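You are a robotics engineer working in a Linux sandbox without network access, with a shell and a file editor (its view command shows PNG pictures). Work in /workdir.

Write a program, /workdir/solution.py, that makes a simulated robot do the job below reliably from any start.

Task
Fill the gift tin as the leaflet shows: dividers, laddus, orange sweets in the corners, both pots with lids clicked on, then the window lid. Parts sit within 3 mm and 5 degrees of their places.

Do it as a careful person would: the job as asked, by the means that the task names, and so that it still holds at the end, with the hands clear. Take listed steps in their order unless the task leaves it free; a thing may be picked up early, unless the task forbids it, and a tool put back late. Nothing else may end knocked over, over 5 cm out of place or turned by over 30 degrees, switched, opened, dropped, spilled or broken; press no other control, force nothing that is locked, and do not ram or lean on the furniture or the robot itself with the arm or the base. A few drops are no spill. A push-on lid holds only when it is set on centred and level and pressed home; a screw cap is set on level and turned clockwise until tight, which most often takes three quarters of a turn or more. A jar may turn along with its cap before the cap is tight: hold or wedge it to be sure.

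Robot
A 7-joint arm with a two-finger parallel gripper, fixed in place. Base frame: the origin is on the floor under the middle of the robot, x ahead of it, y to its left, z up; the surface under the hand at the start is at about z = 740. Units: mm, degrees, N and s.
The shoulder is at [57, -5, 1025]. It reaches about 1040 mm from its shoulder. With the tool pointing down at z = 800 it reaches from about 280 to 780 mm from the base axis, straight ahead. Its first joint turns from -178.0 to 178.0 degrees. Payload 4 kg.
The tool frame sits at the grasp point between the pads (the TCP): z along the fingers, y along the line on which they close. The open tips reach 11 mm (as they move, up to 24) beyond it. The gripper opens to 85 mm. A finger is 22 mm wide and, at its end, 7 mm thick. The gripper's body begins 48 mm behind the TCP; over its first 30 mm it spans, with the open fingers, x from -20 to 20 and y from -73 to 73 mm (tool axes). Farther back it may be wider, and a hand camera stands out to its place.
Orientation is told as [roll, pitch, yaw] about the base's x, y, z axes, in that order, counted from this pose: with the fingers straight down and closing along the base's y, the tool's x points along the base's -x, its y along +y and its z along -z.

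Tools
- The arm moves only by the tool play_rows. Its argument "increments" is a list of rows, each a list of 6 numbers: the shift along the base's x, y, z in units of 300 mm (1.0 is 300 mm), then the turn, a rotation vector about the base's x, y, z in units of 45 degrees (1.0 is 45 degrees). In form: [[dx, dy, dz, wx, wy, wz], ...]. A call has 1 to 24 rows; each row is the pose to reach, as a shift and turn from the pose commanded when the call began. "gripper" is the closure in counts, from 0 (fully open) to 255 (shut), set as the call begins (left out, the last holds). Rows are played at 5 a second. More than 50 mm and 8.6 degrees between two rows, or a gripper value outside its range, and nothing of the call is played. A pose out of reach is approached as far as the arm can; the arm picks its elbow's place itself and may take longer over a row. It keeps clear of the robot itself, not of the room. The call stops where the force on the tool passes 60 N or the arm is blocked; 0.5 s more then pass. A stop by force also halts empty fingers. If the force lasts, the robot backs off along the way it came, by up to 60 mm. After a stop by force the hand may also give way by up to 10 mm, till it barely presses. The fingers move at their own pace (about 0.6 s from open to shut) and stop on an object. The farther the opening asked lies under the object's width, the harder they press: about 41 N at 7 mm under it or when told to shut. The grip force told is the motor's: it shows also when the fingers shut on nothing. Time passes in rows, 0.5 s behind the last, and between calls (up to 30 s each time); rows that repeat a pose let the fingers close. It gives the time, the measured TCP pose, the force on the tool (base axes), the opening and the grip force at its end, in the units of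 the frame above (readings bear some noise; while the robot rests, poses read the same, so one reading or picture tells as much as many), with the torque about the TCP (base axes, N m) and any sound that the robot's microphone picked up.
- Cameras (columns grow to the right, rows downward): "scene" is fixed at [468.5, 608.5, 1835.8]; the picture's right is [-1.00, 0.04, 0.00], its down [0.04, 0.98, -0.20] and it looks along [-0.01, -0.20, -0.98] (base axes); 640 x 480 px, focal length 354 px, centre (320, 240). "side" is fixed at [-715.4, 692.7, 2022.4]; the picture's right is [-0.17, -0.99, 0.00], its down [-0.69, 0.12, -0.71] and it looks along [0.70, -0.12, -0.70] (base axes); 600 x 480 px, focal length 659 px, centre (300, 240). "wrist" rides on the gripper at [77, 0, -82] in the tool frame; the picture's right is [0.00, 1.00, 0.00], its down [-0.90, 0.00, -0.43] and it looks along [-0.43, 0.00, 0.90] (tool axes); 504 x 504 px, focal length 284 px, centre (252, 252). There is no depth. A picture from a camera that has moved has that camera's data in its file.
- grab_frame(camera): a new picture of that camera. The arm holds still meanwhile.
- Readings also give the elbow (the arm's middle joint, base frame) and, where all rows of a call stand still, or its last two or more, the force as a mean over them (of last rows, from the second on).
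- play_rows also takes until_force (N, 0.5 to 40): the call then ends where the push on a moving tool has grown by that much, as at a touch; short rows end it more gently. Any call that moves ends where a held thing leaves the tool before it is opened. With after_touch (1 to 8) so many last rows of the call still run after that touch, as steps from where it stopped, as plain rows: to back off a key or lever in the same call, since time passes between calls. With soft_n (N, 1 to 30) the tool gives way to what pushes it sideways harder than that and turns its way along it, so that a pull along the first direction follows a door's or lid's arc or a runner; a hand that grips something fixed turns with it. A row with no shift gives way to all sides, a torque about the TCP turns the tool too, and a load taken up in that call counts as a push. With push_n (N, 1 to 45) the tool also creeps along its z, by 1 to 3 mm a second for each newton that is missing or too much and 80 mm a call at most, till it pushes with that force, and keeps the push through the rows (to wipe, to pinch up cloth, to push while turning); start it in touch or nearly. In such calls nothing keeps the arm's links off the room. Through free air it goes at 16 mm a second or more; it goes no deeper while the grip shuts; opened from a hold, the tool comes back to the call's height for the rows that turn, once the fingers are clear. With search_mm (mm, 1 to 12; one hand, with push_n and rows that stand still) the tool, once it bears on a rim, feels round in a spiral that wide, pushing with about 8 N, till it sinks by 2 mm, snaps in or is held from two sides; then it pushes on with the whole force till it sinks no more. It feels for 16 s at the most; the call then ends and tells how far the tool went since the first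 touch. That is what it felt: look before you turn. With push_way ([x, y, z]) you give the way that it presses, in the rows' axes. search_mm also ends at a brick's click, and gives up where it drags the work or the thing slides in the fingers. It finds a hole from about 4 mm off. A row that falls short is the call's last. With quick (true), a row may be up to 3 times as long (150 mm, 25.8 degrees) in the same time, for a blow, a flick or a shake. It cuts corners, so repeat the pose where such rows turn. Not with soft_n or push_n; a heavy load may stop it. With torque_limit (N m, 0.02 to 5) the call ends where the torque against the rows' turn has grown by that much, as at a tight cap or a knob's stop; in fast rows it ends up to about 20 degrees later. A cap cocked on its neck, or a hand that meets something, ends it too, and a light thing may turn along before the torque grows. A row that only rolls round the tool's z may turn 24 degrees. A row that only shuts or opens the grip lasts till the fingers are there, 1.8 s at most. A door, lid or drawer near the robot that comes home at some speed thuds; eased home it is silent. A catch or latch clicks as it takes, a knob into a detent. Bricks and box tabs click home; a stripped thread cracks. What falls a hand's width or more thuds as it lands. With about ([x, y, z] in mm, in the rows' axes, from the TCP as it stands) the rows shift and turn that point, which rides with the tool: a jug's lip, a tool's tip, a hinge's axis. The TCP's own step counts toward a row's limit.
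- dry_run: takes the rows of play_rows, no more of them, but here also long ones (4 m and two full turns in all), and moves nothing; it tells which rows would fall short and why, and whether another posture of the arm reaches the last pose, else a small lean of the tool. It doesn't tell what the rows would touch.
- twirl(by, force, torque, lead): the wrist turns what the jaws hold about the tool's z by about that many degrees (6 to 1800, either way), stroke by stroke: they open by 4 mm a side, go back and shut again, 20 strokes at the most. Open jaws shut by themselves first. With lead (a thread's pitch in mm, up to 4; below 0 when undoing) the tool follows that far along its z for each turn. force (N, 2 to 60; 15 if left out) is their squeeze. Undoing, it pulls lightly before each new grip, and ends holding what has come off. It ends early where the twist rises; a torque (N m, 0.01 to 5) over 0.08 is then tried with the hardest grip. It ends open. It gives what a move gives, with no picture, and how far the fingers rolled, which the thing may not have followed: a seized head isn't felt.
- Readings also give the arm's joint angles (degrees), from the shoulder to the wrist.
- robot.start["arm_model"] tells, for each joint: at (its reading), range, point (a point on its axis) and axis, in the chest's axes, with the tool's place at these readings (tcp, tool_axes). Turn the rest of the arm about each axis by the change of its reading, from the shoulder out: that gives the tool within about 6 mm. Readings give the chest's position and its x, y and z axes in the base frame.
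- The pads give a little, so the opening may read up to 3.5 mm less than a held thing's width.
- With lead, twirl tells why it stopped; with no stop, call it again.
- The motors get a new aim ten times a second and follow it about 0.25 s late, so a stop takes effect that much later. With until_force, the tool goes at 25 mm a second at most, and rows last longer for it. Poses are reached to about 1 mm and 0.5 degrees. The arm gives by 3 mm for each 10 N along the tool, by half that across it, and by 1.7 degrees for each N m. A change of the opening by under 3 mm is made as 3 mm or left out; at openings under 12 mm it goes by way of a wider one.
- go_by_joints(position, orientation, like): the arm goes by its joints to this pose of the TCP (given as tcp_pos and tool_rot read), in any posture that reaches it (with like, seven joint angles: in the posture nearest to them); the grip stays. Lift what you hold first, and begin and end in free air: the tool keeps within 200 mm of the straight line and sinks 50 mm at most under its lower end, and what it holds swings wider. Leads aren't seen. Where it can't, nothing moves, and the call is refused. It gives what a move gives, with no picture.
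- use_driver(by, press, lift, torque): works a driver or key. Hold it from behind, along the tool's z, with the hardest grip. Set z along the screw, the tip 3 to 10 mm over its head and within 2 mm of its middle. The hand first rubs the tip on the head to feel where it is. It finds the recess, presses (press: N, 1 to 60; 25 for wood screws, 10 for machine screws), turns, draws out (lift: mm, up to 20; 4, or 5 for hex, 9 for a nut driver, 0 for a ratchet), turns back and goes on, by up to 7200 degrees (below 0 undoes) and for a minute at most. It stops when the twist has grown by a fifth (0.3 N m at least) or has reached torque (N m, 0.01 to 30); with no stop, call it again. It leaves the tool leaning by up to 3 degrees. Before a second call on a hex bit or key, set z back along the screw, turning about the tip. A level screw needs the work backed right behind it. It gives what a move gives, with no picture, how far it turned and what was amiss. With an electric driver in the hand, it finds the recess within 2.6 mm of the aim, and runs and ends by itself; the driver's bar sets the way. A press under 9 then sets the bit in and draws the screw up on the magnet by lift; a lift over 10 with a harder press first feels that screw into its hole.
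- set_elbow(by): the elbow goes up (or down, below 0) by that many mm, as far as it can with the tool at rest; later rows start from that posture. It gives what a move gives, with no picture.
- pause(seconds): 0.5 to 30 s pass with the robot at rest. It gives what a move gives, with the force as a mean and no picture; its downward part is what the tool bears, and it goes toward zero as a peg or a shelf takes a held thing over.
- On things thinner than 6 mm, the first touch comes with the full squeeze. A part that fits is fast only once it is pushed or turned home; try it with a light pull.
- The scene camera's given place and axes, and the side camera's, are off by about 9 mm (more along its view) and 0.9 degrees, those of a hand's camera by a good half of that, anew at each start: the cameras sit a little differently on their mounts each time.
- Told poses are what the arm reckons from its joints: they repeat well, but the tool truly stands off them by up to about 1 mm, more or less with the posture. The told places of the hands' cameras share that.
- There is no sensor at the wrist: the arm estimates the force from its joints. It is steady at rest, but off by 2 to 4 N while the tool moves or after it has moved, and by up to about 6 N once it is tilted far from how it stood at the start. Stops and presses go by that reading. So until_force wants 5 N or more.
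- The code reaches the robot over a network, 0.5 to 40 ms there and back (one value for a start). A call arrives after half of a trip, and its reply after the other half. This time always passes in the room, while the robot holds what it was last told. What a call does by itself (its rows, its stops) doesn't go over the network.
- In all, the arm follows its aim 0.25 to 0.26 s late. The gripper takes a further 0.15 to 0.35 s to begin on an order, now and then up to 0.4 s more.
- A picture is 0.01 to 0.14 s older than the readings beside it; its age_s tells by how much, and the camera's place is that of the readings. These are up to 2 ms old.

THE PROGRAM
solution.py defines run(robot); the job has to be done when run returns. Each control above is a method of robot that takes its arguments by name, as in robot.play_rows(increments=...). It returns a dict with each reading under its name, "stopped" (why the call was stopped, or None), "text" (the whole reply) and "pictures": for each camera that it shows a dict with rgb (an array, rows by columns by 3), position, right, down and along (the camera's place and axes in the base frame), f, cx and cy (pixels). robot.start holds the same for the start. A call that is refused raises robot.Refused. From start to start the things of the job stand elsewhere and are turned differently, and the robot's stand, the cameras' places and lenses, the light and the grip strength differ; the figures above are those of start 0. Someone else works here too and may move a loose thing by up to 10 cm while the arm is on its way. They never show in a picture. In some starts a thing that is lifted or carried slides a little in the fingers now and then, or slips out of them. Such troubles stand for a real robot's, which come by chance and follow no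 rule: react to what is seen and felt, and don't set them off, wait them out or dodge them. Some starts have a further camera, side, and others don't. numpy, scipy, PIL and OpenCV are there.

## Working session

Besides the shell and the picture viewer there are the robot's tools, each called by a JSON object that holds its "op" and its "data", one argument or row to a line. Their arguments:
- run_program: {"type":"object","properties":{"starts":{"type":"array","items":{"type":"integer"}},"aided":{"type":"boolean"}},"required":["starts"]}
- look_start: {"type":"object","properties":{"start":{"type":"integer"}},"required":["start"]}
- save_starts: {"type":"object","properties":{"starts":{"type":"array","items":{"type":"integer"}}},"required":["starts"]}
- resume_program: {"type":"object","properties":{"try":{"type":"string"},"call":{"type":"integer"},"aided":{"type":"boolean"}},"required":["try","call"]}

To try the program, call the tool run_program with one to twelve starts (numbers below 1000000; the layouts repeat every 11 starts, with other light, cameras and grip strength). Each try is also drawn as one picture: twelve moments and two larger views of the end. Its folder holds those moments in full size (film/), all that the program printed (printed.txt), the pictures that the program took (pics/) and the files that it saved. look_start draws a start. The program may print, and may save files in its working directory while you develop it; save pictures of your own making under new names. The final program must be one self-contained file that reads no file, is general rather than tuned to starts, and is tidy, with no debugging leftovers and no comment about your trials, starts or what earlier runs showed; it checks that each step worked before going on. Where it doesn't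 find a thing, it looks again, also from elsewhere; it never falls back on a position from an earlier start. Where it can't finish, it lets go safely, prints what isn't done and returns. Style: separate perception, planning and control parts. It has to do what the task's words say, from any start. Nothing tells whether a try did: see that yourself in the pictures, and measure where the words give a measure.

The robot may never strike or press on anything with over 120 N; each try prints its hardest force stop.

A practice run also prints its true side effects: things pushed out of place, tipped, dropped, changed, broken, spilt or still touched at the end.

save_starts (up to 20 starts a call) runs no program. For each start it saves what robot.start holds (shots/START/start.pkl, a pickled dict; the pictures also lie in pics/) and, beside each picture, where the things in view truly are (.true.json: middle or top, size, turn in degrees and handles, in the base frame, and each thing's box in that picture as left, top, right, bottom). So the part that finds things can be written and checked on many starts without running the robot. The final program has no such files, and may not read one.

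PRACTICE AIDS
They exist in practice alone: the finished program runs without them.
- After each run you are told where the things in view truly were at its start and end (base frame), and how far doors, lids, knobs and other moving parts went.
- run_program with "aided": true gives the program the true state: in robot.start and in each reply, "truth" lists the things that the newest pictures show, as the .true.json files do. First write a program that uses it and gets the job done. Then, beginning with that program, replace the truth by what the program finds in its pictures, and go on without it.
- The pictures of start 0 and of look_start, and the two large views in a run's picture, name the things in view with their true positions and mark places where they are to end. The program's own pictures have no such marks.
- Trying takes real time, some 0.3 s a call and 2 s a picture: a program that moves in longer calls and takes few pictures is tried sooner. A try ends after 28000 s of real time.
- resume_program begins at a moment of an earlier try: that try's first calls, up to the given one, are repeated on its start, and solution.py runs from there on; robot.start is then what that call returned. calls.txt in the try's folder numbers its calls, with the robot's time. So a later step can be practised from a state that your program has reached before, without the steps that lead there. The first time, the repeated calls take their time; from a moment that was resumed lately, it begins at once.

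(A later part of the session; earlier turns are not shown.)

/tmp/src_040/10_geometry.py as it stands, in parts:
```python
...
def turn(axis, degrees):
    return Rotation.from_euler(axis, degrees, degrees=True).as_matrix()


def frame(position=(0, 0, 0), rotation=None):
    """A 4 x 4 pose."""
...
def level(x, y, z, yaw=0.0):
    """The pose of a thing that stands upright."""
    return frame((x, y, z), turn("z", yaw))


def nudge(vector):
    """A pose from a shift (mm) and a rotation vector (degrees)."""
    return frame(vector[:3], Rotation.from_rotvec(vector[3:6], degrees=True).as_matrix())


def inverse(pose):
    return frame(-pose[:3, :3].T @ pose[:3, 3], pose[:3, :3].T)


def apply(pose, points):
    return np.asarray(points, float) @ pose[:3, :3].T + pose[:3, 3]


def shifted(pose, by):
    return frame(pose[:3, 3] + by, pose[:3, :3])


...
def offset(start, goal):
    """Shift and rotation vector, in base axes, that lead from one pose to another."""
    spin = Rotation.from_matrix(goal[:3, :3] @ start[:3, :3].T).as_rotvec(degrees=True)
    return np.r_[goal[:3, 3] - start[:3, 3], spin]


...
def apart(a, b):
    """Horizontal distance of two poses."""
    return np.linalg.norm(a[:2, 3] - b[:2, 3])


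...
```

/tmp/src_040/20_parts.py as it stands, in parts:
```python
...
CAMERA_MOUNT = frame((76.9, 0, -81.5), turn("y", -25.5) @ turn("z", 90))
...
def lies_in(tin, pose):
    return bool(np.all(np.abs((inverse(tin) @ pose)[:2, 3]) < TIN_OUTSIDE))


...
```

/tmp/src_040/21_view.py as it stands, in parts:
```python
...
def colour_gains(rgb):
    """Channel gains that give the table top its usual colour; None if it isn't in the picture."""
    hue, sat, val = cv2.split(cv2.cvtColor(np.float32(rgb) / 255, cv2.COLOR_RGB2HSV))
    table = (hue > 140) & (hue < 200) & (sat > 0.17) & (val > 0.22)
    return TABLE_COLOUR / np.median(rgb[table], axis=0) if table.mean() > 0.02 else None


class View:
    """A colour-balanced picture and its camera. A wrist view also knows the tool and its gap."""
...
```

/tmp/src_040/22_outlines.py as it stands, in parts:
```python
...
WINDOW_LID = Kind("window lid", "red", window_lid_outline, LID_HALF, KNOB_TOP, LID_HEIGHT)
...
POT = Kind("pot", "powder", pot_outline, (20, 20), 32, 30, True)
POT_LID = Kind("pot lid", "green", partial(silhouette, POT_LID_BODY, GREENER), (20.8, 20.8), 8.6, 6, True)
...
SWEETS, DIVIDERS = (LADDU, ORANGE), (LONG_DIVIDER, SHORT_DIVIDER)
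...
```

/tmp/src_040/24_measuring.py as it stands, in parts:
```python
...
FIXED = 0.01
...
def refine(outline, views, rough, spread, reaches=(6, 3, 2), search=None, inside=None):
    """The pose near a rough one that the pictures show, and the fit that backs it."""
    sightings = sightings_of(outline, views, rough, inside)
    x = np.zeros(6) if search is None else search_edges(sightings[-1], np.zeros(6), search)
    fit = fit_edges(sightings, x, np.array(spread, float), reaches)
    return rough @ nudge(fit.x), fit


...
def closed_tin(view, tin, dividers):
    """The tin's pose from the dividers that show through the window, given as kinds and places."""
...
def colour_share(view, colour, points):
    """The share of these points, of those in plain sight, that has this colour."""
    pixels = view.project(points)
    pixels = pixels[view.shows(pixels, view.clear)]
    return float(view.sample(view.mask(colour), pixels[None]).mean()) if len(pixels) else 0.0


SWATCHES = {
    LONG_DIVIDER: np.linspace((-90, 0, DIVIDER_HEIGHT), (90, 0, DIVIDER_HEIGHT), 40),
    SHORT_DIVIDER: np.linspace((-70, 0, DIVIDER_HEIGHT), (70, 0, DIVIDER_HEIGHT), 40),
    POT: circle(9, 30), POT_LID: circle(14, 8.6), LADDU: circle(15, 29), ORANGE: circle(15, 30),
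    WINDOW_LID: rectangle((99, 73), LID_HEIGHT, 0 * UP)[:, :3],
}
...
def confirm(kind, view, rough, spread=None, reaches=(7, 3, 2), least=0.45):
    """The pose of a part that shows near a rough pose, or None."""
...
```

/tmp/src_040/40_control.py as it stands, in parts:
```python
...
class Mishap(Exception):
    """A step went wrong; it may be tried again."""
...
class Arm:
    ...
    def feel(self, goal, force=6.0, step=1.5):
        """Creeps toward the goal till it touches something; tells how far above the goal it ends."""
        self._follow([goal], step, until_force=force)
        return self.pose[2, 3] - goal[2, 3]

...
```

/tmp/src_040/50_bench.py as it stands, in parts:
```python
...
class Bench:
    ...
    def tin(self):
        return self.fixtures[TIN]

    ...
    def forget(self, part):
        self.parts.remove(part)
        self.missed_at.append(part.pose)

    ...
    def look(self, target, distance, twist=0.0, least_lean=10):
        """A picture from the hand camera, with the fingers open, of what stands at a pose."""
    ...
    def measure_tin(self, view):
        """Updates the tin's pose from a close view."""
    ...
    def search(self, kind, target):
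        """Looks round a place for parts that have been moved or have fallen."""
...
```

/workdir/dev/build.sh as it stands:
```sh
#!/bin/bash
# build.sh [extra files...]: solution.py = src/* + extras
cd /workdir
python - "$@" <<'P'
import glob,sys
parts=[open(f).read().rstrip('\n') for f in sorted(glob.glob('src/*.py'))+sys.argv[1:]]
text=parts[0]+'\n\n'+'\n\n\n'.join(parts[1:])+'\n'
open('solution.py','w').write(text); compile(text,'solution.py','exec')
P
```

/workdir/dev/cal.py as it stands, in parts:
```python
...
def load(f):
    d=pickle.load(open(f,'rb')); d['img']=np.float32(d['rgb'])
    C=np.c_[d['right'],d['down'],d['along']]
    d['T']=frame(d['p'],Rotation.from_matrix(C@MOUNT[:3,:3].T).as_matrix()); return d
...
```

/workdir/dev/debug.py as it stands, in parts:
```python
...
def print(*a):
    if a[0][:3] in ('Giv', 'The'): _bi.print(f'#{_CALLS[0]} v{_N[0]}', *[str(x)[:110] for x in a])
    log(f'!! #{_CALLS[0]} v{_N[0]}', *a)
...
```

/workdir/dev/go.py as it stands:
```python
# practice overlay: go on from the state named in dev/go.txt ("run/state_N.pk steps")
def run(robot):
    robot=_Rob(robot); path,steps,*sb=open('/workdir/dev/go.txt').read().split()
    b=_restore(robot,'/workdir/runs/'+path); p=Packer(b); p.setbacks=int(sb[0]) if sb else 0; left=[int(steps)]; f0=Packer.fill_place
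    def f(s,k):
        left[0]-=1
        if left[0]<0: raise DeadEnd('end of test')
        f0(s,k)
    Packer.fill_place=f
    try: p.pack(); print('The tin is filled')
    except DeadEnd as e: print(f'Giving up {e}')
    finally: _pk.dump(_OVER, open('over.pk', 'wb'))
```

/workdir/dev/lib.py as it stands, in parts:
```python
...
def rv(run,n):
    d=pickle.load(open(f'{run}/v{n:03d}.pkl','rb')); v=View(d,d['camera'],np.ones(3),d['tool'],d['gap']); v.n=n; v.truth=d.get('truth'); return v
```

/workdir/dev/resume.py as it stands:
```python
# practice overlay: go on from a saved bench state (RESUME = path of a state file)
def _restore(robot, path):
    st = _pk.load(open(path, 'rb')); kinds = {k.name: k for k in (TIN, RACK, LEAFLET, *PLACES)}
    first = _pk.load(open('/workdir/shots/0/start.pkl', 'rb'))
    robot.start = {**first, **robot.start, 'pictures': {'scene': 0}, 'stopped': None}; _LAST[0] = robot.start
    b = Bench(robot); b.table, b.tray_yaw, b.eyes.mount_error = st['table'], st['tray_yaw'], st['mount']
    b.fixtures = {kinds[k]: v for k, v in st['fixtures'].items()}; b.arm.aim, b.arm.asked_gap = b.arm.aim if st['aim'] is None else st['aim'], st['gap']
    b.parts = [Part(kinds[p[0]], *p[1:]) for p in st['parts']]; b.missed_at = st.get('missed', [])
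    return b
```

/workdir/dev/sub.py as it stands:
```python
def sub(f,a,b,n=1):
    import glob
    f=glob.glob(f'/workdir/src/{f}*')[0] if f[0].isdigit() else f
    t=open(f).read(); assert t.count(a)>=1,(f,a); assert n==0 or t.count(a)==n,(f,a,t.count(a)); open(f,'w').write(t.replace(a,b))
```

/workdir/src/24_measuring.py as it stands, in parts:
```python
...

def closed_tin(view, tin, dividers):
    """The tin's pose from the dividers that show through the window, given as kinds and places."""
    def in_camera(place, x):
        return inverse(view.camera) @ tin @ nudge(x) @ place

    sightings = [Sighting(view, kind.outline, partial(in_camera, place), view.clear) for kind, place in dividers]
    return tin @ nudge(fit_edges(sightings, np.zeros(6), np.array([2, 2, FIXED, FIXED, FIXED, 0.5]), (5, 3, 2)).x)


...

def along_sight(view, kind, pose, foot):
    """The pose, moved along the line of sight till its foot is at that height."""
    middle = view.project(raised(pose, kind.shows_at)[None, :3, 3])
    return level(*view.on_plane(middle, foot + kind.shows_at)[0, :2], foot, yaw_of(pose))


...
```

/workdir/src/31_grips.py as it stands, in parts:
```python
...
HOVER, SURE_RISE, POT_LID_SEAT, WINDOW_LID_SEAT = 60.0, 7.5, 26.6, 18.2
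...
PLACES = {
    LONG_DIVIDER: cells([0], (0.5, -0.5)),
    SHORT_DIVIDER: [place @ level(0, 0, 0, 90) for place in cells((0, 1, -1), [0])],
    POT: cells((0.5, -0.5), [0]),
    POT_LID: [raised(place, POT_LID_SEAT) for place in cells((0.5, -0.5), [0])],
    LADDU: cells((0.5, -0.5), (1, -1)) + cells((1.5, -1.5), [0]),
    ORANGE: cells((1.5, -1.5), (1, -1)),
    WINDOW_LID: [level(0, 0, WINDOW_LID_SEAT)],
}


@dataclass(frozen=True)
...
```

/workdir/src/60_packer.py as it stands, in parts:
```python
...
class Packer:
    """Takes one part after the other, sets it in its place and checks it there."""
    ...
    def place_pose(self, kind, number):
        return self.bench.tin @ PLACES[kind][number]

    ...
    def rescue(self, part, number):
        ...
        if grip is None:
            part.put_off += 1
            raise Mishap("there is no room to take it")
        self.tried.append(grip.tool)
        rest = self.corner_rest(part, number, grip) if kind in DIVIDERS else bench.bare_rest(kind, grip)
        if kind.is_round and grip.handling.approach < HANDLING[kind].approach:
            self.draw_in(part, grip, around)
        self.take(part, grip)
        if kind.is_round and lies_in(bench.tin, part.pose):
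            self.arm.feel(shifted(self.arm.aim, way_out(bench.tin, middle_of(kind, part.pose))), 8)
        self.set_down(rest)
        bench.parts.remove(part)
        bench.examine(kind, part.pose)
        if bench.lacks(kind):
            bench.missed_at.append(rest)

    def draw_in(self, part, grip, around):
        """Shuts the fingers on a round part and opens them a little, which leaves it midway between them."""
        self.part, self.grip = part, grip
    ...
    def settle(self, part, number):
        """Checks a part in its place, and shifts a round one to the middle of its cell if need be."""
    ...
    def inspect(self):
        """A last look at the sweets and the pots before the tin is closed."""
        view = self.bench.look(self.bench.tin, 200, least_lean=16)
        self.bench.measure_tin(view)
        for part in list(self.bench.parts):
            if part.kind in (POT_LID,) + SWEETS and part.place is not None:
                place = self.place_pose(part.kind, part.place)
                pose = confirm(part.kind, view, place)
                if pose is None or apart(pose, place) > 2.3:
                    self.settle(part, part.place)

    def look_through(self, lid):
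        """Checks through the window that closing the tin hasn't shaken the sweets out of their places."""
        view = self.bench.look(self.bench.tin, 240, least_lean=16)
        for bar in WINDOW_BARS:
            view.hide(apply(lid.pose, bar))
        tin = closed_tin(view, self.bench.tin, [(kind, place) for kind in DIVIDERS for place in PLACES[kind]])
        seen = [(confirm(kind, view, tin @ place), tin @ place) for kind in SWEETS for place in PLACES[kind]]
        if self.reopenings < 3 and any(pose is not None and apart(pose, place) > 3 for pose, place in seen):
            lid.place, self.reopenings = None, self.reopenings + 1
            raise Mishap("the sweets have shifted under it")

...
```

```bash
cd /workdir; cat > dev/divstat.py <<'E'
exec(open('/workdir/dev/lib.py').read())
import re,json
from PIL import Image
def pv(run,n,X):
    d=json.load(open(f'/workdir/runs/{run}/pics/{n:03d}_wrist.json')); d['rgb']=np.array(Image.open(f'/workdir/runs/{run}/pics/{n:03d}_wrist.png').convert('RGB')); C=np.c_[d['right'],d['down'],d['along']]
    T=frame((0,0,0),Rotation.from_matrix(C@CAMERA_MOUNT[:3,:3].T).as_matrix()); T[:3,3]=d['position']-T[:3,:3]@CAMERA_MOUNT[:3,3]
    g=colour_gains(d['rgb']); return View(d,T@CAMERA_MOUNT@nudge(X),np.ones(3) if g is None else g,T,85.2)
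def row(v,tin):
    out=[]
    for k in DIVIDERS:
        for pl in PLACES[k]:
            p=tin@pl; pose,fit=refine(k.outline,[v],p,(FIXED,0.3,FIXED,FIXED,FIXED,FIXED),(2,2)); c=colour_share(v,k.colour,apply(p,SWATCHES[k])); o=offset(p,pose)
            out.append((fit.share,c,np.hypot(*o[:2])))
    return np.array(out)
if __name__=='__main__':
  A=[]
  for d in sorted(glob.glob('/workdir/runs/*')):
    if not os.path.exists(d+'/log.txt'): continue
    log=open(d+'/log.txt').read()
    for m in re.finditer(r'picture (\d+) wrist call#\d+ by \w+ inspect look',log):
        n=int(m[1]); r=re.search(rf'fit rim v{n} .* at \[(.*)\] (\S+)',log)
        if not r: continue
        A.append(row(rv(d,n),level(*map(float,r[1].split()),float(r[2]))))
  A=np.array(A); print(len(A)); 
  for q in (0,5,50,100): print(q,np.percentile(A,q,axis=0).T.ravel())
  X=np.array([5.64,5.01,0.40,0.86,-0.15,-0.30])
  for n in (1106,1124,1127,1138,537,540):
    v=pv('040_start8090',n,X); tin,fit=refine(rim_outline,[v],level(591.2,379,740.5,135),(2,2,FIXED,FIXED,FIXED,.4),(6,3,2)); print(n,f'{fit.share:.2f}',row(v,tin).T.ravel())
E
python dev/divstat.py
```

```text
50
0 [0.93 0.92 0.84 0.66 0.57 0.84 0.61 0.47 0.72 0.74 0.   0.13 0.   0.   0.  ]
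5 [0.95 0.93 0.88 0.67 0.64 0.87 0.64 0.59 0.8  0.88 0.01 0.15 0.01 0.02 0.01]
50 [1.   0.98 0.92 0.81 0.77 0.9  0.75 0.84 0.98 0.98 0.09 0.69 0.24 0.17 0.14]
100 [1.   1.   0.99 0.91 0.91 0.96 0.86 0.99 1.   1.   0.27 0.82 0.65 0.64 0.65]
1106 0.89 [0.98 0.94 0.64 0.6  0.   0.84 0.53 1.   1.   0.   0.35 0.34 0.47 0.1  0.13]
1124 0.95 [0.88 0.94 0.82 0.75 0.15 0.91 0.58 0.85 0.86 0.56 0.5  0.36 0.13 0.37 0.12]
1127 0.99 [0.93 0.9  0.64 0.62 0.18 0.88 0.64 0.89 0.88 0.31 0.4  0.32 0.36 0.11 0.76]
1138 0.90 [0.75 0.96 0.46 0.4  0.   0.65 0.62 0.96 0.94 0.02 0.31 0.09 0.34 0.46 0.15]
537 0.90 [0.92 0.65 0.95 0.85 0.13 0.87 0.5  1.   1.   0.93 1.07 1.18 0.06 0.2  0.04]
540 0.97 [1.   0.96 0.43 0.49 0.51 0.89 0.59 1.   1.   0.93 0.4  0.42 0.42 0.28 0.12]
```

```bash
cd /workdir; cat > /tmp/t.py <<'E'
exec(open('/workdir/dev/divstat.py').read().replace("__name__=='__main__'","False"))
def row(v,tin):
    out=[]
    for k in DIVIDERS:
        for pl in PLACES[k]:
            p=tin@pl; pose,fit=refine(k.outline,[v],p,(FIXED,0.7,FIXED,FIXED,FIXED,FIXED),(3,2)); c=colour_share(v,k.colour,apply(pose,SWATCHES[k])); o=offset(p,pose)
            out.append((fit.share,c+fit.share,np.hypot(*o[:2])))
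    return np.array(out)
rng=np.random.default_rng(0)
for err in (0,1.3):
  A=[]
  for d in sorted(glob.glob('/workdir/runs/*')):
    if not os.path.exists(d+'/log.txt'): continue
    log=open(d+'/log.txt').read()
    for m in re.finditer(r'picture (\d+) wrist call#\d+ by \w+ inspect look',log):
        n=int(m[1]); r=re.search(rf'fit rim v{n} .* at \[(.*)\] (\S+)',log)
        if not r: continue
        A.append(row(rv(d,n),level(*map(float,r[1].split()),float(r[2]))@level(*rng.choice([-1,1],2)*err,0)))
  A=np.array(A); print(len(A)); 
  for q in (0,5,50,100): print(q,np.percentile(A,q,axis=0).T.ravel())
X=np.array([5.64,5.01,0.40,0.86,-0.15,-0.30])
for n in (1106,1124,1127,1138,537,540):
    v=pv('040_start8090',n,X); tin,fit=refine(rim_outline,[v],level(591.2,379,740.5,135),(2,2,FIXED,FIXED,FIXED,.4),(6,3,2)); print(n,f'{fit.share:.2f}',row(v,tin).T.ravel())
E
python /tmp/t.py
```

```text
50
0 [0.93 0.92 0.85 0.62 0.58 1.84 1.57 1.54 1.58 1.51 0.   0.13 0.   0.   0.  ]
5 [0.95 0.93 0.88 0.68 0.64 1.86 1.61 1.61 1.64 1.61 0.01 0.15 0.01 0.03 0.01]
50 [1.   0.98 0.93 0.8  0.77 1.9  1.74 1.79 1.79 1.74 0.09 0.72 0.25 0.18 0.15]
100 [1.   1.   0.99 0.91 0.92 1.96 1.86 1.96 1.91 1.91 0.27 0.89 0.67 0.71 0.68]
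50
0 [0.78 0.24 0.81 0.57 0.56 1.71 0.24 1.51 1.49 1.52 1.02 0.11 0.63 0.6  0.63]
5 [0.84 0.38 0.83 0.62 0.59 1.77 0.41 1.58 1.54 1.54 1.07 0.48 0.86 0.82 0.8 ]
50 [0.86 0.84 0.89 0.74 0.69 1.79 1.64 1.74 1.73 1.66 1.3  1.1  1.3  1.24 1.2 ]
100 [0.95 0.94 0.95 0.89 0.84 1.88 1.79 1.92 1.89 1.83 1.54 2.14 1.96 1.96 1.79]
1106 0.89 [0.98 0.94 0.64 0.6  0.02 1.82 1.47 1.64 1.6  0.02 0.36 0.35 0.5  0.11 0.88]
1124 0.95 [0.88 0.94 0.82 0.73 0.19 1.8  1.51 1.71 1.69 0.79 0.51 0.37 0.13 0.4  0.4 ]
1127 0.99 [0.94 0.89 0.65 0.64 0.19 1.84 1.54 1.62 1.54 0.62 0.41 0.32 0.4  0.13 0.96]
1138 0.90 [0.75 0.96 0.45 0.4  0.07 1.42 1.56 1.29 1.33 0.17 0.32 0.09 0.38 0.54 1.23]
537 0.90 [0.92 0.65 0.94 0.85 0.23 1.81 1.19 1.94 1.85 1.16 1.08 1.25 0.06 0.2  1.21]
540 0.97 [1.   0.96 0.45 0.49 0.51 1.88 1.54 1.41 1.48 1.41 0.41 0.43 0.49 0.32 0.12]
```

```bash
cd /workdir; sed -i 's/^    out=\[\]$/    out=[]; tin=closed_tin(v,tin,[(k,p) for k in DIVIDERS for p in PLACES[k]])/' /tmp/t.py; python /tmp/t.py
```

```text
50
0 [0.93 0.93 0.88 0.62 0.55 1.84 1.59 1.53 1.56 1.48 0.   0.   0.01 0.   0.01]
5 [0.97 0.95 0.89 0.67 0.65 1.86 1.64 1.64 1.64 1.58 0.03 0.03 0.01 0.01 0.03]
50 [1.   0.98 0.92 0.82 0.77 1.9  1.75 1.79 1.81 1.75 0.29 0.23 0.1  0.15 0.16]
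100 [1.   1.   1.   0.91 0.91 1.95 1.86 1.96 1.91 1.9  0.61 0.7  0.34 0.51 0.67]
50
0 [0.93 0.93 0.88 0.62 0.55 1.84 1.59 1.53 1.56 1.48 0.   0.   0.   0.   0.  ]
5 [0.97 0.95 0.89 0.68 0.65 1.86 1.64 1.64 1.63 1.58 0.03 0.03 0.01 0.01 0.02]
50 [1.   0.98 0.92 0.82 0.77 1.9  1.75 1.79 1.81 1.75 0.3  0.23 0.1  0.15 0.15]
100 [1.   1.   1.   0.91 0.91 1.95 1.86 1.96 1.91 1.9  0.62 0.7  0.34 0.5  0.67]
1106 0.89 [1.   0.99 0.64 0.57 0.02 1.85 1.52 1.64 1.57 0.02 0.02 0.01 0.21 0.19 0.57]
1124 0.95 [0.97 0.94 0.88 0.75 0.15 1.88 1.52 1.75 1.72 0.75 0.1  0.06 0.08 0.21 0.29]
1127 0.99 [1.   0.9  0.65 0.6  0.18 1.9  1.56 1.63 1.54 0.6  0.07 0.01 0.15 0.13 1.07]
1138 0.90 [0.74 0.97 0.45 0.38 0.06 1.42 1.58 1.32 1.31 0.17 0.12 0.06 0.04 0.02 0.74]
537 0.90 [0.91 0.68 0.89 0.81 0.11 1.79 1.21 1.89 1.81 1.07 0.04 0.07 0.2  0.09 0.09]
540 0.97 [0.96 0.97 0.41 0.48 0.5  1.86 1.56 1.36 1.47 1.42 0.01 0.03 0.24 0.07 0.1 ]
```

```bash
cd /workdir; cat > /tmp/e2.py <<'E'
exec(open('/workdir/dev/sub.py').read())
sub('24','''def closed_tin(view, tin, dividers):
    """The tin's pose from the dividers that show through the window, given as kinds and places."""''','''def divided_tin(view, tin, dividers):
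    """The tin's pose from the dividers in it, which are given as kinds and places."""''')
sub('24','''def along_sight(''','''def is_slotted(kind, view, place):
    """Whether the top of a divider shows just where it runs when the divider is down in its slots."""
    return confirm(kind, view, place, (FIXED, 0.7) + (FIXED,) * 4, (3, 2), 0.3) is not None


def along_sight(''')
sub('31','''    WINDOW_LID: [level(0, 0, WINDOW_LID_SEAT)],
}
''','''    WINDOW_LID: [level(0, 0, WINDOW_LID_SEAT)],
}
DIVIDER_PLACES = [(kind, place) for kind in DIVIDERS for place in PLACES[kind]]
''')
sub('60','''closed_tin(view, self.bench.tin, [(kind, place) for kind in DIVIDERS for place in PLACES[kind]])''','divided_tin(view, self.bench.tin, DIVIDER_PLACES)')
sub('60','''        """A last look at the sweets and the pots before the tin is closed."""
        view = self.bench.look(self.bench.tin, 200, least_lean=16)
        self.bench.measure_tin(view)
        for part in list(self.bench.parts):
            if part.kind in (POT_LID,) + SWEETS and part.place is not None:
                place = self.place_pose(part.kind, part.place)
                pose = confirm(part.kind, view, place)
                if pose is None or apart(pose, place) > 2.3:
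                    self.settle(part, part.place)
''','''        """Looks over what sits in the tin, before it is closed or after a part has been fished out of it."""
        bench = self.bench
        view = bench.look(bench.tin, 200, least_lean=16)
        bench.measure_tin(view)
        tin, placed = divided_tin(view, bench.tin, DIVIDER_PLACES), [p for p in bench.parts if p.place is not None]
        for part in placed:
            if part.kind in DIVIDERS and not is_slotted(part.kind, view, tin @ PLACES[part.kind][part.place]):
                bench.forget(part)
                raise Mishap(f"a {part.kind.name} has left its slots")
        for part in placed:
            if part.kind in (POT_LID,) + SWEETS:
                place = self.place_pose(part.kind, part.place)
                pose = confirm(part.kind, view, place)
                if pose is None or apart(pose, place) > 2.3:
                    self.settle(part, part.place)
''')
sub('60','''        if kind.is_round and lies_in(bench.tin, part.pose):
            self.arm.feel(''','''        fished_out = kind.is_round and lies_in(bench.tin, part.pose)
        if fished_out:
            self.arm.feel(''')
sub('60','''            bench.missed_at.append(rest)
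''','''            bench.missed_at.append(rest)
        if fished_out:
            self.inspect()
''')
E
python /tmp/e2.py
cat > dev/go2.py <<'E'
# practice overlay: inspect first, then go on
_pack0=Packer.pack
def _pack(s):
    try: s.inspect()
    except Mishap as m: print(f'Inspect: {m}')
    _pack0(s)
Packer.pack=_pack
E
echo "040_start8090/state_351.pk 8" > dev/go.txt; dev/build.sh dev/debug.py dev/resume.py dev/go.py dev/go2.py; python - <<'E'
import pickle
st=pickle.load(open('/workdir/runs/040_start8090/state_351.pk','rb'))
print([(p[0],p[2]) for p in st['parts']], len(st['missed']), st['aim'], st['gap'])
E
```

```text
[('short divider', 0), ('short divider', 1), ('short divider', 2), ('long divider', 0), ('long divider', 1), ('pot', 1), ('pot', 0), ('laddu', 1), ('laddu', None), ('laddu', None), ('orange sweet', None), ('orange sweet', None), ('orange sweet', None), ('orange sweet', None), ('pot lid', 1), ('pot lid', 0), ('laddu', 0), ('laddu', 2), ('window lid', None)] 1 None 85.2
```

{"op": "resume_program", "data": {
  "try": "040_start8090",
  "call": 446,
  "aided": true
}}

```text
start 8090: the program ran to its end; ended at 1352 s after 298 calls; force stops 0; side effects: none; picture: runs/045_start8090/film.png
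truly, at the start (base frame, mm): long divider middle [621.0, 180.0, 762.0], turned 30.0 degrees; long divider middle [635.0, 156.0, 762.0], turned 30.0 degrees; short divider middle [648.0, 133.0, 762.0], turned 30.0 degrees; short divider middle [662.0, 109.0, 762.0], turned 30.0 degrees; short divider middle [675.0, 86.0, 762.0], turned 30.0 degrees; rava laddu middle [190.0, 540.0, 762.0], turned -37.0 degrees; rava laddu middle [244.0, 499.0, 762.0], turned -37.0 degrees; rava laddu middle [298.0, 459.0, 762.0], turned -37.0 degrees; rava laddu middle [351.0, 419.0, 762.0], turned -37.0 degrees; rava laddu middle [231.0, 594.0, 762.0], turned -37.0 degrees; rava laddu middle [285.0, 554.0, 762.0], turned -37.0 degrees; kesari sweet middle [338.0, 514.0, 762.0], turned -37.0 degrees; kesari sweet middle [392.0, 473.0, 762.0], turned -37.0 degrees; kesari sweet middle [272.0, 648.0, 762.0], turned -37.0 degrees; kesari sweet middle [326.0, 608.0, 762.0], turned -37.0 degrees; nut powder pot middle [379.0, 568.0, 760.0], turned -37.0 degrees
truly, at the end (base frame, mm): long divider middle [608.0, 397.0, 760.0], turned 135.0 degrees; long divider middle [572.0, 361.0, 760.0], turned 135.0 degrees; short divider middle [626.0, 343.0, 760.0], turned 45.0 degrees; short divider middle [554.0, 415.0, 760.0], turned 45.0 degrees; short divider middle [590.0, 379.0, 760.0], turned 45.0 degrees; rava laddu middle [571.0, 327.0, 768.0], turned -48.0 degrees; rava laddu middle [644.0, 399.0, 768.0], turned 139.0 degrees; rava laddu middle [536.0, 434.0, 768.0], turned -43.0 degrees; rava laddu middle [643.0, 325.0, 768.0], turned 6.0 degrees; rava laddu middle [534.0, 362.0, 768.0], turned -39.0 degrees; rava laddu middle [609.0, 434.0, 768.0], turned -45.0 degrees;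 kesari sweet middle [338.0, 514.0, 762.0], turned -37.0 degrees; kesari sweet middle [392.0, 473.0, 762.0], turned -37.0 degrees; kesari sweet middle [272.0, 648.0, 762.0], turned -37.0 degrees; kesari sweet middle [326.0, 608.0, 762.0], turned -37.0 degrees; nut powder pot middle [574.0, 398.0, 766.0], turned -46.0 degrees
#298 v56 Giving up end of test
```

```bash
cd /workdir; grep -v "^   \.fit\|picture\|   fit \|^   #" runs/045_start8090/log.txt | cut -c1-200 | head -90
```

```text
  forget short divider [627.9 343.9 750.4]
!! #3 v1 Inspect: a short divider has left its slots
===== short divider 2 t=805
  search short divider [646 398 750]
  examine short divider v3 [628.2 341.0 770.6] tilt 7 x -136 up -112 tumbled True TRUTH short divider [628.0, 341.0, 769.0] d[-0.2 0.0 -1.6] yaw 44.0 tilt 8
  search short divider [628 344 750]
  rescue short divider 0
  take short divider cost 7.8 at [628.2 341.0 770.6] tilt 7 lean 19 roll 3 twist 13 rise 0.0 gap 20 spin 0 stretch 608 in hand [-41.8 0.0 16.6]
   TRUTH held short divider [627.0, 343.0, 789.0] d[-0.8 0.3 -1.7] yaw 45.0 tilt 1
  seat True [0.6 1.0 7.9 0.2 -0.1 0.1]
   TRUTH placed short divider [624.0, 341.0, 773.0] d[-2.0 -1.9 12.9] yaw 45.0 tilt 7
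  forget short divider [627.6 343.8 757.9]
!! #50 v8 Short divider: no short divider shows in its place.
===== short divider 2 t=909
  search short divider [628 344 758]
  examine short divider v10 [623.7 340.3 774.0] tilt 7 x -135 up 44 tumbled True TRUTH short divider [624.0, 341.0, 773.0] d[0.3 0.7 -1.0] yaw 45.0 tilt 7
  rescue short divider 0
  take short divider cost 7.5 at [623.7 340.3 774.0] tilt 7 lean 5 roll 0 twist 13 rise 0.0 gap 20 spin 0 stretch 682 in hand [-46.7 0.0 15.6]
   TRUTH held short divider [626.0, 344.0, 790.0] d[0.2 0.8 0.0] yaw 45.0 tilt 0
  seat False [2.0 -0.7 22.8 0.1 -0.4 0.0]
   TRUTH held short divider [627.0, 344.0, 789.0] d[0.4 1.0 -0.9] yaw 45.0 tilt 1
  seat True [0.4 0.1 0.5 -0.2 0.2 0.0]
   TRUTH placed short divider [626.0, 343.0, 760.0] d[-1.2 -1.1 -0.1] yaw 45.0 tilt 0
  sits True short divider 2 [0.1 0.1 -0.6 -0.1 0.1 0.0]
===== laddu 3 t=1047
  search laddu [625 -43 741]
  examine laddu v18 [610.8 -39.2 759.5] tilt 0 x 143 up 0 tumbled False TRUTH rava laddu [609.0, -39.0, 759.0] d[-1.8 0.2 -0.5] yaw -34.0 tilt 0
  take laddu cost 3.7 at [610.7 -39.1 759.5] tilt 0 lean 3 roll 0 twist 27 rise 0.0 gap 52 spin 0 stretch 541 in hand [-0.7 0.0 23.7]
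   TRUTH held rava laddu [645.0, 398.0, 801.0] d[-0.7 -0.3 -8.5] yaw -42.0 tilt 14
  lower False [1.0 -0.1 4.3 0.1 -0.1 0.0]
   TRUTH held rava laddu [644.0, 398.0, 808.0] d[-1.5 -0.3 -2.4] yaw -42.0 tilt 14
  lower False [0.1 -0.3 4.6 0.0 -0.3 0.1]
   TRUTH held rava laddu [645.0, 398.0, 808.0] d[-0.8 0.0 -1.8] yaw -42.0 tilt 14
  lower False [0.2 0.4 4.6 0.0 0.0 0.0]
!! #152 v24 Laddu: it won't go into its place.
  forget laddu [611.2 -38.6 740.5]
===== laddu 3 t=1126
  search laddu [645 398 750]
  examine laddu v26 at [612 302 741] none
  examine laddu v29 at [537 309 741] none
  examine laddu v32 at [590 255 741] none
  search laddu [611 -39 741]
  examine laddu v36 [609.4 -36.5 759.5] tilt 0 x -37 up -0 tumbled False TRUTH rava laddu [608.0, -36.0, 758.0] d[-1.4 0.5 -1.5] yaw -35.0 tilt 0
  take laddu cost 3.8 at [609.5 -36.2 759.5] tilt 0 lean 3 roll 0 twist -93 rise -2.0 gap 52 spin 0 stretch 556 in hand [-0.7 0.0 23.7]
   TRUTH held rava laddu [645.0, 399.0, 809.0] d[-0.2 0.3 -1.2] yaw 137.0 tilt 0
  lower True [-0.3 0.4 3.7 -0.1 0.0 0.2]
   TRUTH placed rava laddu [644.0, 399.0, 768.0] d[-1.3 1.0 -1.1] yaw 139.0 tilt 0
  sits True laddu 3 [-0.4 1.1 0.0 0.0 0.0 0.0]
===== laddu 4 t=1214
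  take laddu cost 5.0 at [297.9 460.1 763.5] tilt 0 lean -0 roll 0 twist 50 rise 0.0 gap 52 spin 0 stretch 523 in hand [0.0 0.0 23.1]
   TRUTH held rava laddu [537.0, 434.0, 810.0] d[-0.5 -0.3 -1.2] yaw -45.0 tilt 0
  lower True [0.1 -0.3 4.6 -0.1 0.1 0.2]
   TRUTH placed rava laddu [536.0, 434.0, 768.0] d[-1.2 -0.3 -1.1] yaw -43.0 tilt 0
  sits True laddu 4 [-0.2 0.0 0.0 0.0 0.0 0.0]
===== laddu 5 t=1245
  take laddu cost 4.8 at [351.4 419.8 763.5] tilt 0 lean -0 roll 0 twist 58 rise 0.0 gap 52 spin 0 stretch 516 in hand [0.0 0.0 23.1]
!! #244 v45 Laddu: stopped in row 8: the held thing left the tool; the commanded pose is now the measured one.
  forget laddu [470.5 403.9 740.5]
===== laddu 5 t=1261
  search laddu [470 404 741]
  examine laddu v47 [435.0 425.0 758.7] tilt 110 x 180 up -66 tumbled True TRUTH rava laddu [434.0, 425.0, 757.0] d[-1.0 0.0 -1.7] yaw -152.0 tilt 106
  rescue laddu 0
  take laddu cost 12.5 at [435.0 425.0 758.7] tilt 110 lean -24 roll -0 twist -108 rise 0.0 gap 40 spin 0.0 stretch 539 in hand [0.0 -1.5 17.6]
  set_down [848.3 225.8 744.2] tilt 17 lean 70 twist 0
  examine laddu v51 [849.2 225.2 759.5] tilt 0 x -21 up -0 tumbled False TRUTH rava laddu [848.0, 225.0, 759.0] d[-1.2 -0.2 -0.5] yaw -89.0 tilt 0
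===== laddu 5 t=1320
  take laddu cost 16.6 at [848.9 225.0 759.5] tilt 0 lean 24 roll 0 twist -7 rise -2.0 gap 52 spin 300 stretch 693 in hand [-6.5 0.0 25.2]
   TRUTH held rava laddu [644.0, 327.0, 809.0] d[-1.0 1.3 -1.7] yaw 7.0 tilt 1
  lower True [0.3 -0.3 3.4 -0.2 0.0 -0.4]
   TRUTH placed rava laddu [643.0, 325.0, 768.0] d[-2.6 -0.5 -1.1] yaw 6.0 tilt 0
  sits True laddu 5 [-1.4 -0.3 0.0 0.0 0.0 0.0]
!! #298 v56 Giving up end of test
```

```bash
cd /workdir; cat > dev/offcentre.py <<'E'
# practice overlay: sets round parts off-centre on purpose, and has some of them fished out again
import random as _rnd
_R=[None]; _DONE=set(); _FISH=[False]
_lower1=Packer.lower
def _lower(s,place):
    if _R[0] is None: _R[0]=_rnd.Random(int(s.bench.tin[0,3]*1000))
    key=(s.part.kind.name,)+tuple(np.round((inverse(s.bench.tin)@place)[:2,3]/10).astype(int))
    if key not in _DONE:
        _DONE.add(key); r=_R[0].uniform(3,4.3)*(0.75 if s.part.kind is POT else 1); a=_R[0].uniform(0,360)
        place=shifted(place,turn('z',a)[:,0]*r); _FISH[0]=_R[0].random()<.3 and s.part.kind is not POT; log('  OFF',f'{r:.1f}',_FISH[0])
    return _lower1(s,place)
Packer.lower=_lower
_centre1=Packer.centre
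def _centre(s,part,place):
    if _FISH[0]:
        _FISH[0]=False; s.setbacks=2; raise Mishap('test fish')
    _centre1(s,part,place)
Packer.centre=_centre
E
dev/build.sh dev/debug.py dev/offcentre.py
```

```text
(no output)
```

{"op": "run_program", "data": {
  "starts": [72,74,77,78,80,8090],
  "aided": true
}}

```text
start 72: the program ran to its end; ended at 1233 s after 690 calls; force stops 0; side effects: none; picture: runs/046_start72/film.png
truly, at the start (base frame, mm): long divider middle [630.0, -261.0, 762.0], turned 0.0 degrees; long divider middle [630.0, -288.0, 762.0], turned 0.0 degrees; short divider middle [630.0, -315.0, 762.0], turned 0.0 degrees; short divider middle [630.0, -342.0, 762.0], turned 0.0 degrees; short divider middle [630.0, -369.0, 762.0], turned 0.0 degrees; rava laddu middle [469.0, 310.0, 762.0], turned -86.0 degrees; rava laddu middle [474.0, 243.0, 762.0], turned -86.0 degrees; rava laddu middle [478.0, 176.0, 762.0], turned -86.0 degrees; rava laddu middle [483.0, 109.0, 762.0], turned -86.0 degrees; rava laddu middle [537.0, 315.0, 762.0], turned -86.0 degrees; rava laddu middle [541.0, 248.0, 762.0], turned -86.0 degrees; kesari sweet middle [546.0, 181.0, 762.0], turned -86.0 degrees; kesari sweet middle [551.0, 114.0, 762.0], turned -86.0 degrees; kesari sweet middle [605.0, 319.0, 762.0], turned -86.0 degrees; kesari sweet middle [609.0, 252.0, 762.0], turned -86.0 degrees; nut powder pot middle [614.0, 185.0, 760.0], turned -86.0 degrees
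truly, at the end (base frame, mm): long divider middle [661.0, -100.0, 760.0], turned 90.0 degrees; long divider middle [610.0, -99.0, 760.0], turned 90.0 degrees; short divider middle [636.0, -151.0, 760.0], turned 0.0 degrees; short divider middle [636.0, -49.0, 760.0], turned 0.0 degrees; short divider middle [636.0, -100.0, 760.0], turned 0.0 degrees; rava laddu middle [686.0, -75.0, 768.0], turned -91.0 degrees; rava laddu middle [686.0, -126.0, 768.0], turned -90.0 degrees; rava laddu middle [636.0, -23.0, 768.0], turned 138.0 degrees; rava laddu middle [636.0, -175.0, 768.0], turned -87.0 degrees; rava laddu middle [585.0, -74.0, 768.0], turned -89.0 degrees; rava laddu middle [585.0, -125.0, 768.0], turned -89.0 degrees; kesari sweet middle [585.0, -177.0, 768.0], turned -90.0 degrees; kesari sweet middle [686.0, -177.0, 768.0], turned -91.0 degrees; kesari sweet middle [585.0, -24.0, 768.0], turned -91.0 degrees; kesari sweet middle [686.0, -25.0, 768.0], turned -78.0 degrees; nut powder pot middle [637.0, -75.0, 766.0], turned -89.0 degrees
#689 v110 The tin is filled and closed.

start 74: the program ran to its end; ended at 1492 s after 835 calls; force stops 0; side effects: none; picture: runs/046_start74/film.png
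truly, at the start (base frame, mm): long divider middle [629.0, -301.0, 762.0], turned -4.0 degrees; long divider middle [627.0, -328.0, 762.0], turned -4.0 degrees; short divider middle [625.0, -355.0, 762.0], turned -4.0 degrees; short divider middle [623.0, -382.0, 762.0], turned -4.0 degrees; short divider middle [622.0, -409.0, 762.0], turned -4.0 degrees; rava laddu middle [505.0, 295.0, 762.0], turned -79.0 degrees; rava laddu middle [518.0, 229.0, 762.0], turned -79.0 degrees; rava laddu middle [530.0, 163.0, 762.0], turned -79.0 degrees; rava laddu middle [542.0, 97.0, 762.0], turned -79.0 degrees; rava laddu middle [572.0, 307.0, 762.0], turned -79.0 degrees; rava laddu middle [585.0, 241.0, 762.0], turned -79.0 degrees; kesari sweet middle [597.0, 175.0, 762.0], turned -79.0 degrees; kesari sweet middle [609.0, 109.0, 762.0], turned -79.0 degrees; kesari sweet middle [639.0, 319.0, 762.0], turned -79.0 degrees; kesari sweet middle [651.0, 254.0, 762.0], turned -79.0 degrees; nut powder pot middle [664.0, 188.0, 760.0], turned -79.0 degrees
truly, at the end (base frame, mm): long divider middle [712.0, -101.0, 760.0], turned 90.0 degrees; long divider middle [661.0, -101.0, 760.0], turned 90.0 degrees; short divider middle [686.0, -152.0, 760.0], turned 0.0 degrees; short divider middle [686.0, -50.0, 760.0], turned 0.0 degrees; short divider middle [686.0, -101.0, 760.0], turned 0.0 degrees; rava laddu middle [687.0, -177.0, 768.0], turned -129.0 degrees; rava laddu middle [634.0, -126.0, 768.0], turned -91.0 degrees; rava laddu middle [737.0, -125.0, 768.0], turned -147.0 degrees; rava laddu middle [685.0, -24.0, 768.0], turned -89.0 degrees; rava laddu middle [635.0, -75.0, 768.0], turned -89.0 degrees; rava laddu middle [737.0, -76.0, 768.0], turned -88.0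 degrees; kesari sweet middle [736.0, -177.0, 768.0], turned -130.0 degrees; kesari sweet middle [635.0, -177.0, 768.0], turned -90.0 degrees; kesari sweet middle [635.0, -24.0, 768.0], turned -92.0 degrees; kesari sweet middle [738.0, -24.0, 768.0], turned -63.0 degrees; nut powder pot middle [687.0, -76.0, 766.0], turned -85.0 degrees
#834 v134 The tin is filled and closed.

start 77: the program ran to its end; ended at 2013 s after 1127 calls; force stops 0; side effects: none; picture: runs/046_start77/film.png
truly, at the start (base frame, mm): long divider middle [643.0, 304.0, 762.0], turned 33.0 degrees; long divider middle [658.0, 282.0, 762.0], turned 33.0 degrees; short divider middle [673.0, 259.0, 762.0], turned 33.0 degrees; short divider middle [687.0, 236.0, 762.0], turned 33.0 degrees; short divider middle [702.0, 214.0, 762.0], turned 33.0 degrees; rava laddu middle [134.0, 655.0, 762.0], turned -42.0 degrees; rava laddu middle [184.0, 609.0, 762.0], turned -42.0 degrees; rava laddu middle [233.0, 564.0, 762.0], turned -42.0 degrees; rava laddu middle [283.0, 519.0, 762.0], turned -42.0 degrees; rava laddu middle [180.0, 705.0, 762.0], turned -42.0 degrees; rava laddu middle [230.0, 660.0, 762.0], turned -42.0 degrees; kesari sweet middle [279.0, 614.0, 762.0], turned -42.0 degrees; kesari sweet middle [328.0, 569.0, 762.0], turned -42.0 degrees; kesari sweet middle [226.0, 755.0, 762.0], turned -42.0 degrees; kesari sweet middle [276.0, 710.0, 762.0], turned -42.0 degrees; nut powder pot middle [325.0, 664.0, 760.0], turned -42.0 degrees
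truly, at the end (base frame, mm): long divider middle [539.0, 468.0, 760.0], turned 135.0 degrees; long divider middle [503.0, 432.0, 760.0], turned 135.0 degrees; short divider middle [556.0, 413.0, 760.0], turned 45.0 degrees; short divider middle [485.0, 486.0, 760.0], turned 45.0 degrees; short divider middle [520.0, 450.0, 760.0], turned 45.0 degrees; rava laddu middle [466.0, 503.0, 768.0], turned -32.0 degrees; rava laddu middle [503.0, 396.0, 768.0], turned -43.0 degrees; rava laddu middle [574.0, 469.0, 768.0], turned -45.0 degrees; rava laddu middle [575.0, 395.0, 768.0], turned 134.0 degrees; rava laddu middle [466.0, 432.0, 768.0], turned -46.0 degrees; rava laddu middle [538.0, 504.0, 768.0], turned -44.0 degrees; kesari sweet middle [502.0, 540.0, 768.0], turned -45.0 degrees; kesari sweet middle [610.0, 433.0, 768.0], turned -36.0 degrees; kesari sweet middle [536.0, 360.0, 768.0], turned -50.0 degrees; kesari sweet middle [429.0, 467.0, 768.0], turned -46.0 degrees; nut powder pot middle [502.0, 468.0, 766.0], turned -51.0 degrees
#1126 v187 The tin is filled and closed.

start 78: the program ran to its end; ended at 1637 s after 903 calls; force stops 0; side effects: none; picture: runs/046_start78/film.png
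truly, at the start (base frame, mm): long divider middle [626.0, -321.0, 762.0], turned 5.0 degrees; long divider middle [628.0, -348.0, 762.0], turned 5.0 degrees; short divider middle [630.0, -375.0, 762.0], turned 5.0 degrees; short divider middle [632.0, -402.0, 762.0], turned 5.0 degrees; short divider middle [634.0, -429.0, 762.0], turned 5.0 degrees; rava laddu middle [614.0, 250.0, 762.0], turned -84.0 degrees; rava laddu middle [621.0, 184.0, 762.0], turned -84.0 degrees; rava laddu middle [629.0, 117.0, 762.0], turned -84.0 degrees; rava laddu middle [636.0, 51.0, 762.0], turned -84.0 degrees; rava laddu middle [681.0, 258.0, 762.0], turned -84.0 degrees; rava laddu middle [689.0, 191.0, 762.0], turned -84.0 degrees; kesari sweet middle [696.0, 125.0, 762.0], turned -84.0 degrees; kesari sweet middle [704.0, 58.0, 762.0], turned -84.0 degrees; kesari sweet middle [749.0, 265.0, 762.0], turned -84.0 degrees; kesari sweet middle [756.0, 199.0, 762.0], turned -84.0 degrees; nut powder pot middle [764.0, 132.0, 760.0], turned -84.0 degrees
truly, at the end (base frame, mm): long divider middle [661.0, -150.0, 760.0], turned 90.0 degrees; long divider middle [610.0, -150.0, 760.0], turned -90.0 degrees; short divider middle [635.0, -201.0, 760.0], turned 0.0 degrees; short divider middle [636.0, -99.0, 760.0], turned 0.0 degrees; short divider middle [636.0, -150.0, 760.0], turned 0.0 degrees; rava laddu middle [635.0, -74.0, 768.0], turned -88.0 degrees; rava laddu middle [584.0, -175.0, 768.0], turned -90.0 degrees; rava laddu middle [687.0, -176.0, 768.0], turned -90.0 degrees; rava laddu middle [633.0, -226.0, 768.0], turned 94.0 degrees; rava laddu middle [584.0, -124.0, 768.0], turned -90.0 degrees; rava laddu middle [687.0, -124.0, 768.0], turned -90.0 degrees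; kesari sweet middle [585.0, -74.0, 768.0], turned -93.0 degrees; kesari sweet middle [584.0, -227.0, 768.0], turned -92.0 degrees; kesari sweet middle [687.0, -75.0, 768.0], turned 62.0 degrees; kesari sweet middle [688.0, -226.0, 768.0], turned -45.0 degrees; nut powder pot middle [636.0, -126.0, 766.0], turned -90.0 degrees
#902 v154 The tin is filled and closed.

start 80: the program ran to its end; ended at 1391 s after 751 calls; force stops 0; side effects: none; picture: runs/046_start80/film.png
truly, at the start (base frame, mm): long divider middle [647.0, -261.0, 762.0], turned 1.0 degrees; long divider middle [647.0, -288.0, 762.0], turned 1.0 degrees; short divider middle [647.0, -315.0, 762.0], turned 1.0 degrees; short divider middle [648.0, -342.0, 762.0], turned 1.0 degrees; short divider middle [648.0, -369.0, 762.0], turned 1.0 degrees; rava laddu middle [557.0, 286.0, 762.0], turned -67.0 degrees; rava laddu middle [583.0, 224.0, 762.0], turned -67.0 degrees; rava laddu middle [609.0, 162.0, 762.0], turned -67.0 degrees; rava laddu middle [636.0, 101.0, 762.0], turned -67.0 degrees; rava laddu middle [619.0, 312.0, 762.0], turned -67.0 degrees; rava laddu middle [646.0, 251.0, 762.0], turned -67.0 degrees; kesari sweet middle [672.0, 189.0, 762.0], turned -67.0 degrees; kesari sweet middle [698.0, 127.0, 762.0], turned -67.0 degrees; kesari sweet middle [682.0, 339.0, 762.0], turned -67.0 degrees; kesari sweet middle [708.0, 277.0, 762.0], turned -67.0 degrees; nut powder pot middle [734.0, 216.0, 760.0], turned -67.0 degrees
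truly, at the end (base frame, mm): long divider middle [661.0, -101.0, 760.0], turned 90.0 degrees; long divider middle [610.0, -101.0, 760.0], turned 90.0 degrees; short divider middle [636.0, -152.0, 760.0], turned 0.0 degrees; short divider middle [635.0, -50.0, 760.0], turned 0.0 degrees; short divider middle [635.0, -101.0, 760.0], turned 0.0 degrees; rava laddu middle [687.0, -125.0, 768.0], turned -91.0 degrees; rava laddu middle [637.0, -24.0, 768.0], turned -88.0 degrees; rava laddu middle [584.0, -126.0, 768.0], turned -90.0 degrees; rava laddu middle [688.0, -75.0, 768.0], turned -90.0 degrees; rava laddu middle [585.0, -77.0, 768.0], turned -88.0 degrees; rava laddu middle [636.0, -179.0, 768.0], turned 92.0 degrees; kesari sweet middle [584.0, -178.0, 768.0], turned 92.0 degrees; kesari sweet middle [688.0, -24.0, 768.0], turned -89.0 degrees; kesari sweet middle [685.0, -177.0, 768.0], turned 107.0 degrees; kesari sweet middle [585.0, -24.0, 768.0], turned -89.0 degrees; nut powder pot middle [636.0, -127.0, 766.0], turned -88.0 degrees
#750 v120 The tin is filled and closed.

start 8090: the program ran to its end; ended at 1663 s after 907 calls; force stops 0; side effects: none; picture: runs/046_start8090/film.png
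truly, at the start (base frame, mm): long divider middle [621.0, 180.0, 762.0], turned 30.0 degrees; long divider middle [635.0, 156.0, 762.0], turned 30.0 degrees; short divider middle [648.0, 133.0, 762.0], turned 30.0 degrees; short divider middle [662.0, 109.0, 762.0], turned 30.0 degrees; short divider middle [675.0, 86.0, 762.0], turned 30.0 degrees; rava laddu middle [190.0, 540.0, 762.0], turned -37.0 degrees; rava laddu middle [244.0, 499.0, 762.0], turned -37.0 degrees; rava laddu middle [298.0, 459.0, 762.0], turned -37.0 degrees; rava laddu middle [351.0, 419.0, 762.0], turned -37.0 degrees; rava laddu middle [231.0, 594.0, 762.0], turned -37.0 degrees; rava laddu middle [285.0, 554.0, 762.0], turned -37.0 degrees; kesari sweet middle [338.0, 514.0, 762.0], turned -37.0 degrees; kesari sweet middle [392.0, 473.0, 762.0], turned -37.0 degrees; kesari sweet middle [272.0, 648.0, 762.0], turned -37.0 degrees; kesari sweet middle [326.0, 608.0, 762.0], turned -37.0 degrees; nut powder pot middle [379.0, 568.0, 760.0], turned -37.0 degrees
truly, at the end (base frame, mm): long divider middle [610.0, 397.0, 760.0], turned 135.0 degrees; long divider middle [573.0, 361.0, 760.0], turned 135.0 degrees; short divider middle [627.0, 343.0, 760.0], turned 45.0 degrees; short divider middle [556.0, 415.0, 760.0], turned 45.0 degrees; short divider middle [592.0, 379.0, 760.0], turned 45.0 degrees; rava laddu middle [647.0, 325.0, 768.0], turned -37.0 degrees; rava laddu middle [573.0, 325.0, 768.0], turned -45.0 degrees; rava laddu middle [645.0, 397.0, 768.0], turned -45.0 degrees; rava laddu middle [539.0, 433.0, 768.0], turned -47.0 degrees; rava laddu middle [538.0, 361.0, 768.0], turned -45.0 degrees; rava laddu middle [609.0, 432.0, 768.0], turned -45.0 degrees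; kesari sweet middle [682.0, 360.0, 768.0], turned 176.0 degrees; kesari sweet middle [609.0, 288.0, 768.0], turned -78.0 degrees; kesari sweet middle [501.0, 396.0, 768.0], turned -44.0 degrees; kesari sweet middle [574.0, 469.0, 768.0], turned -60.0 degrees; nut powder pot middle [575.0, 397.0, 766.0], turned -46.0 degrees
#906 v144 The tin is filled and closed.
```

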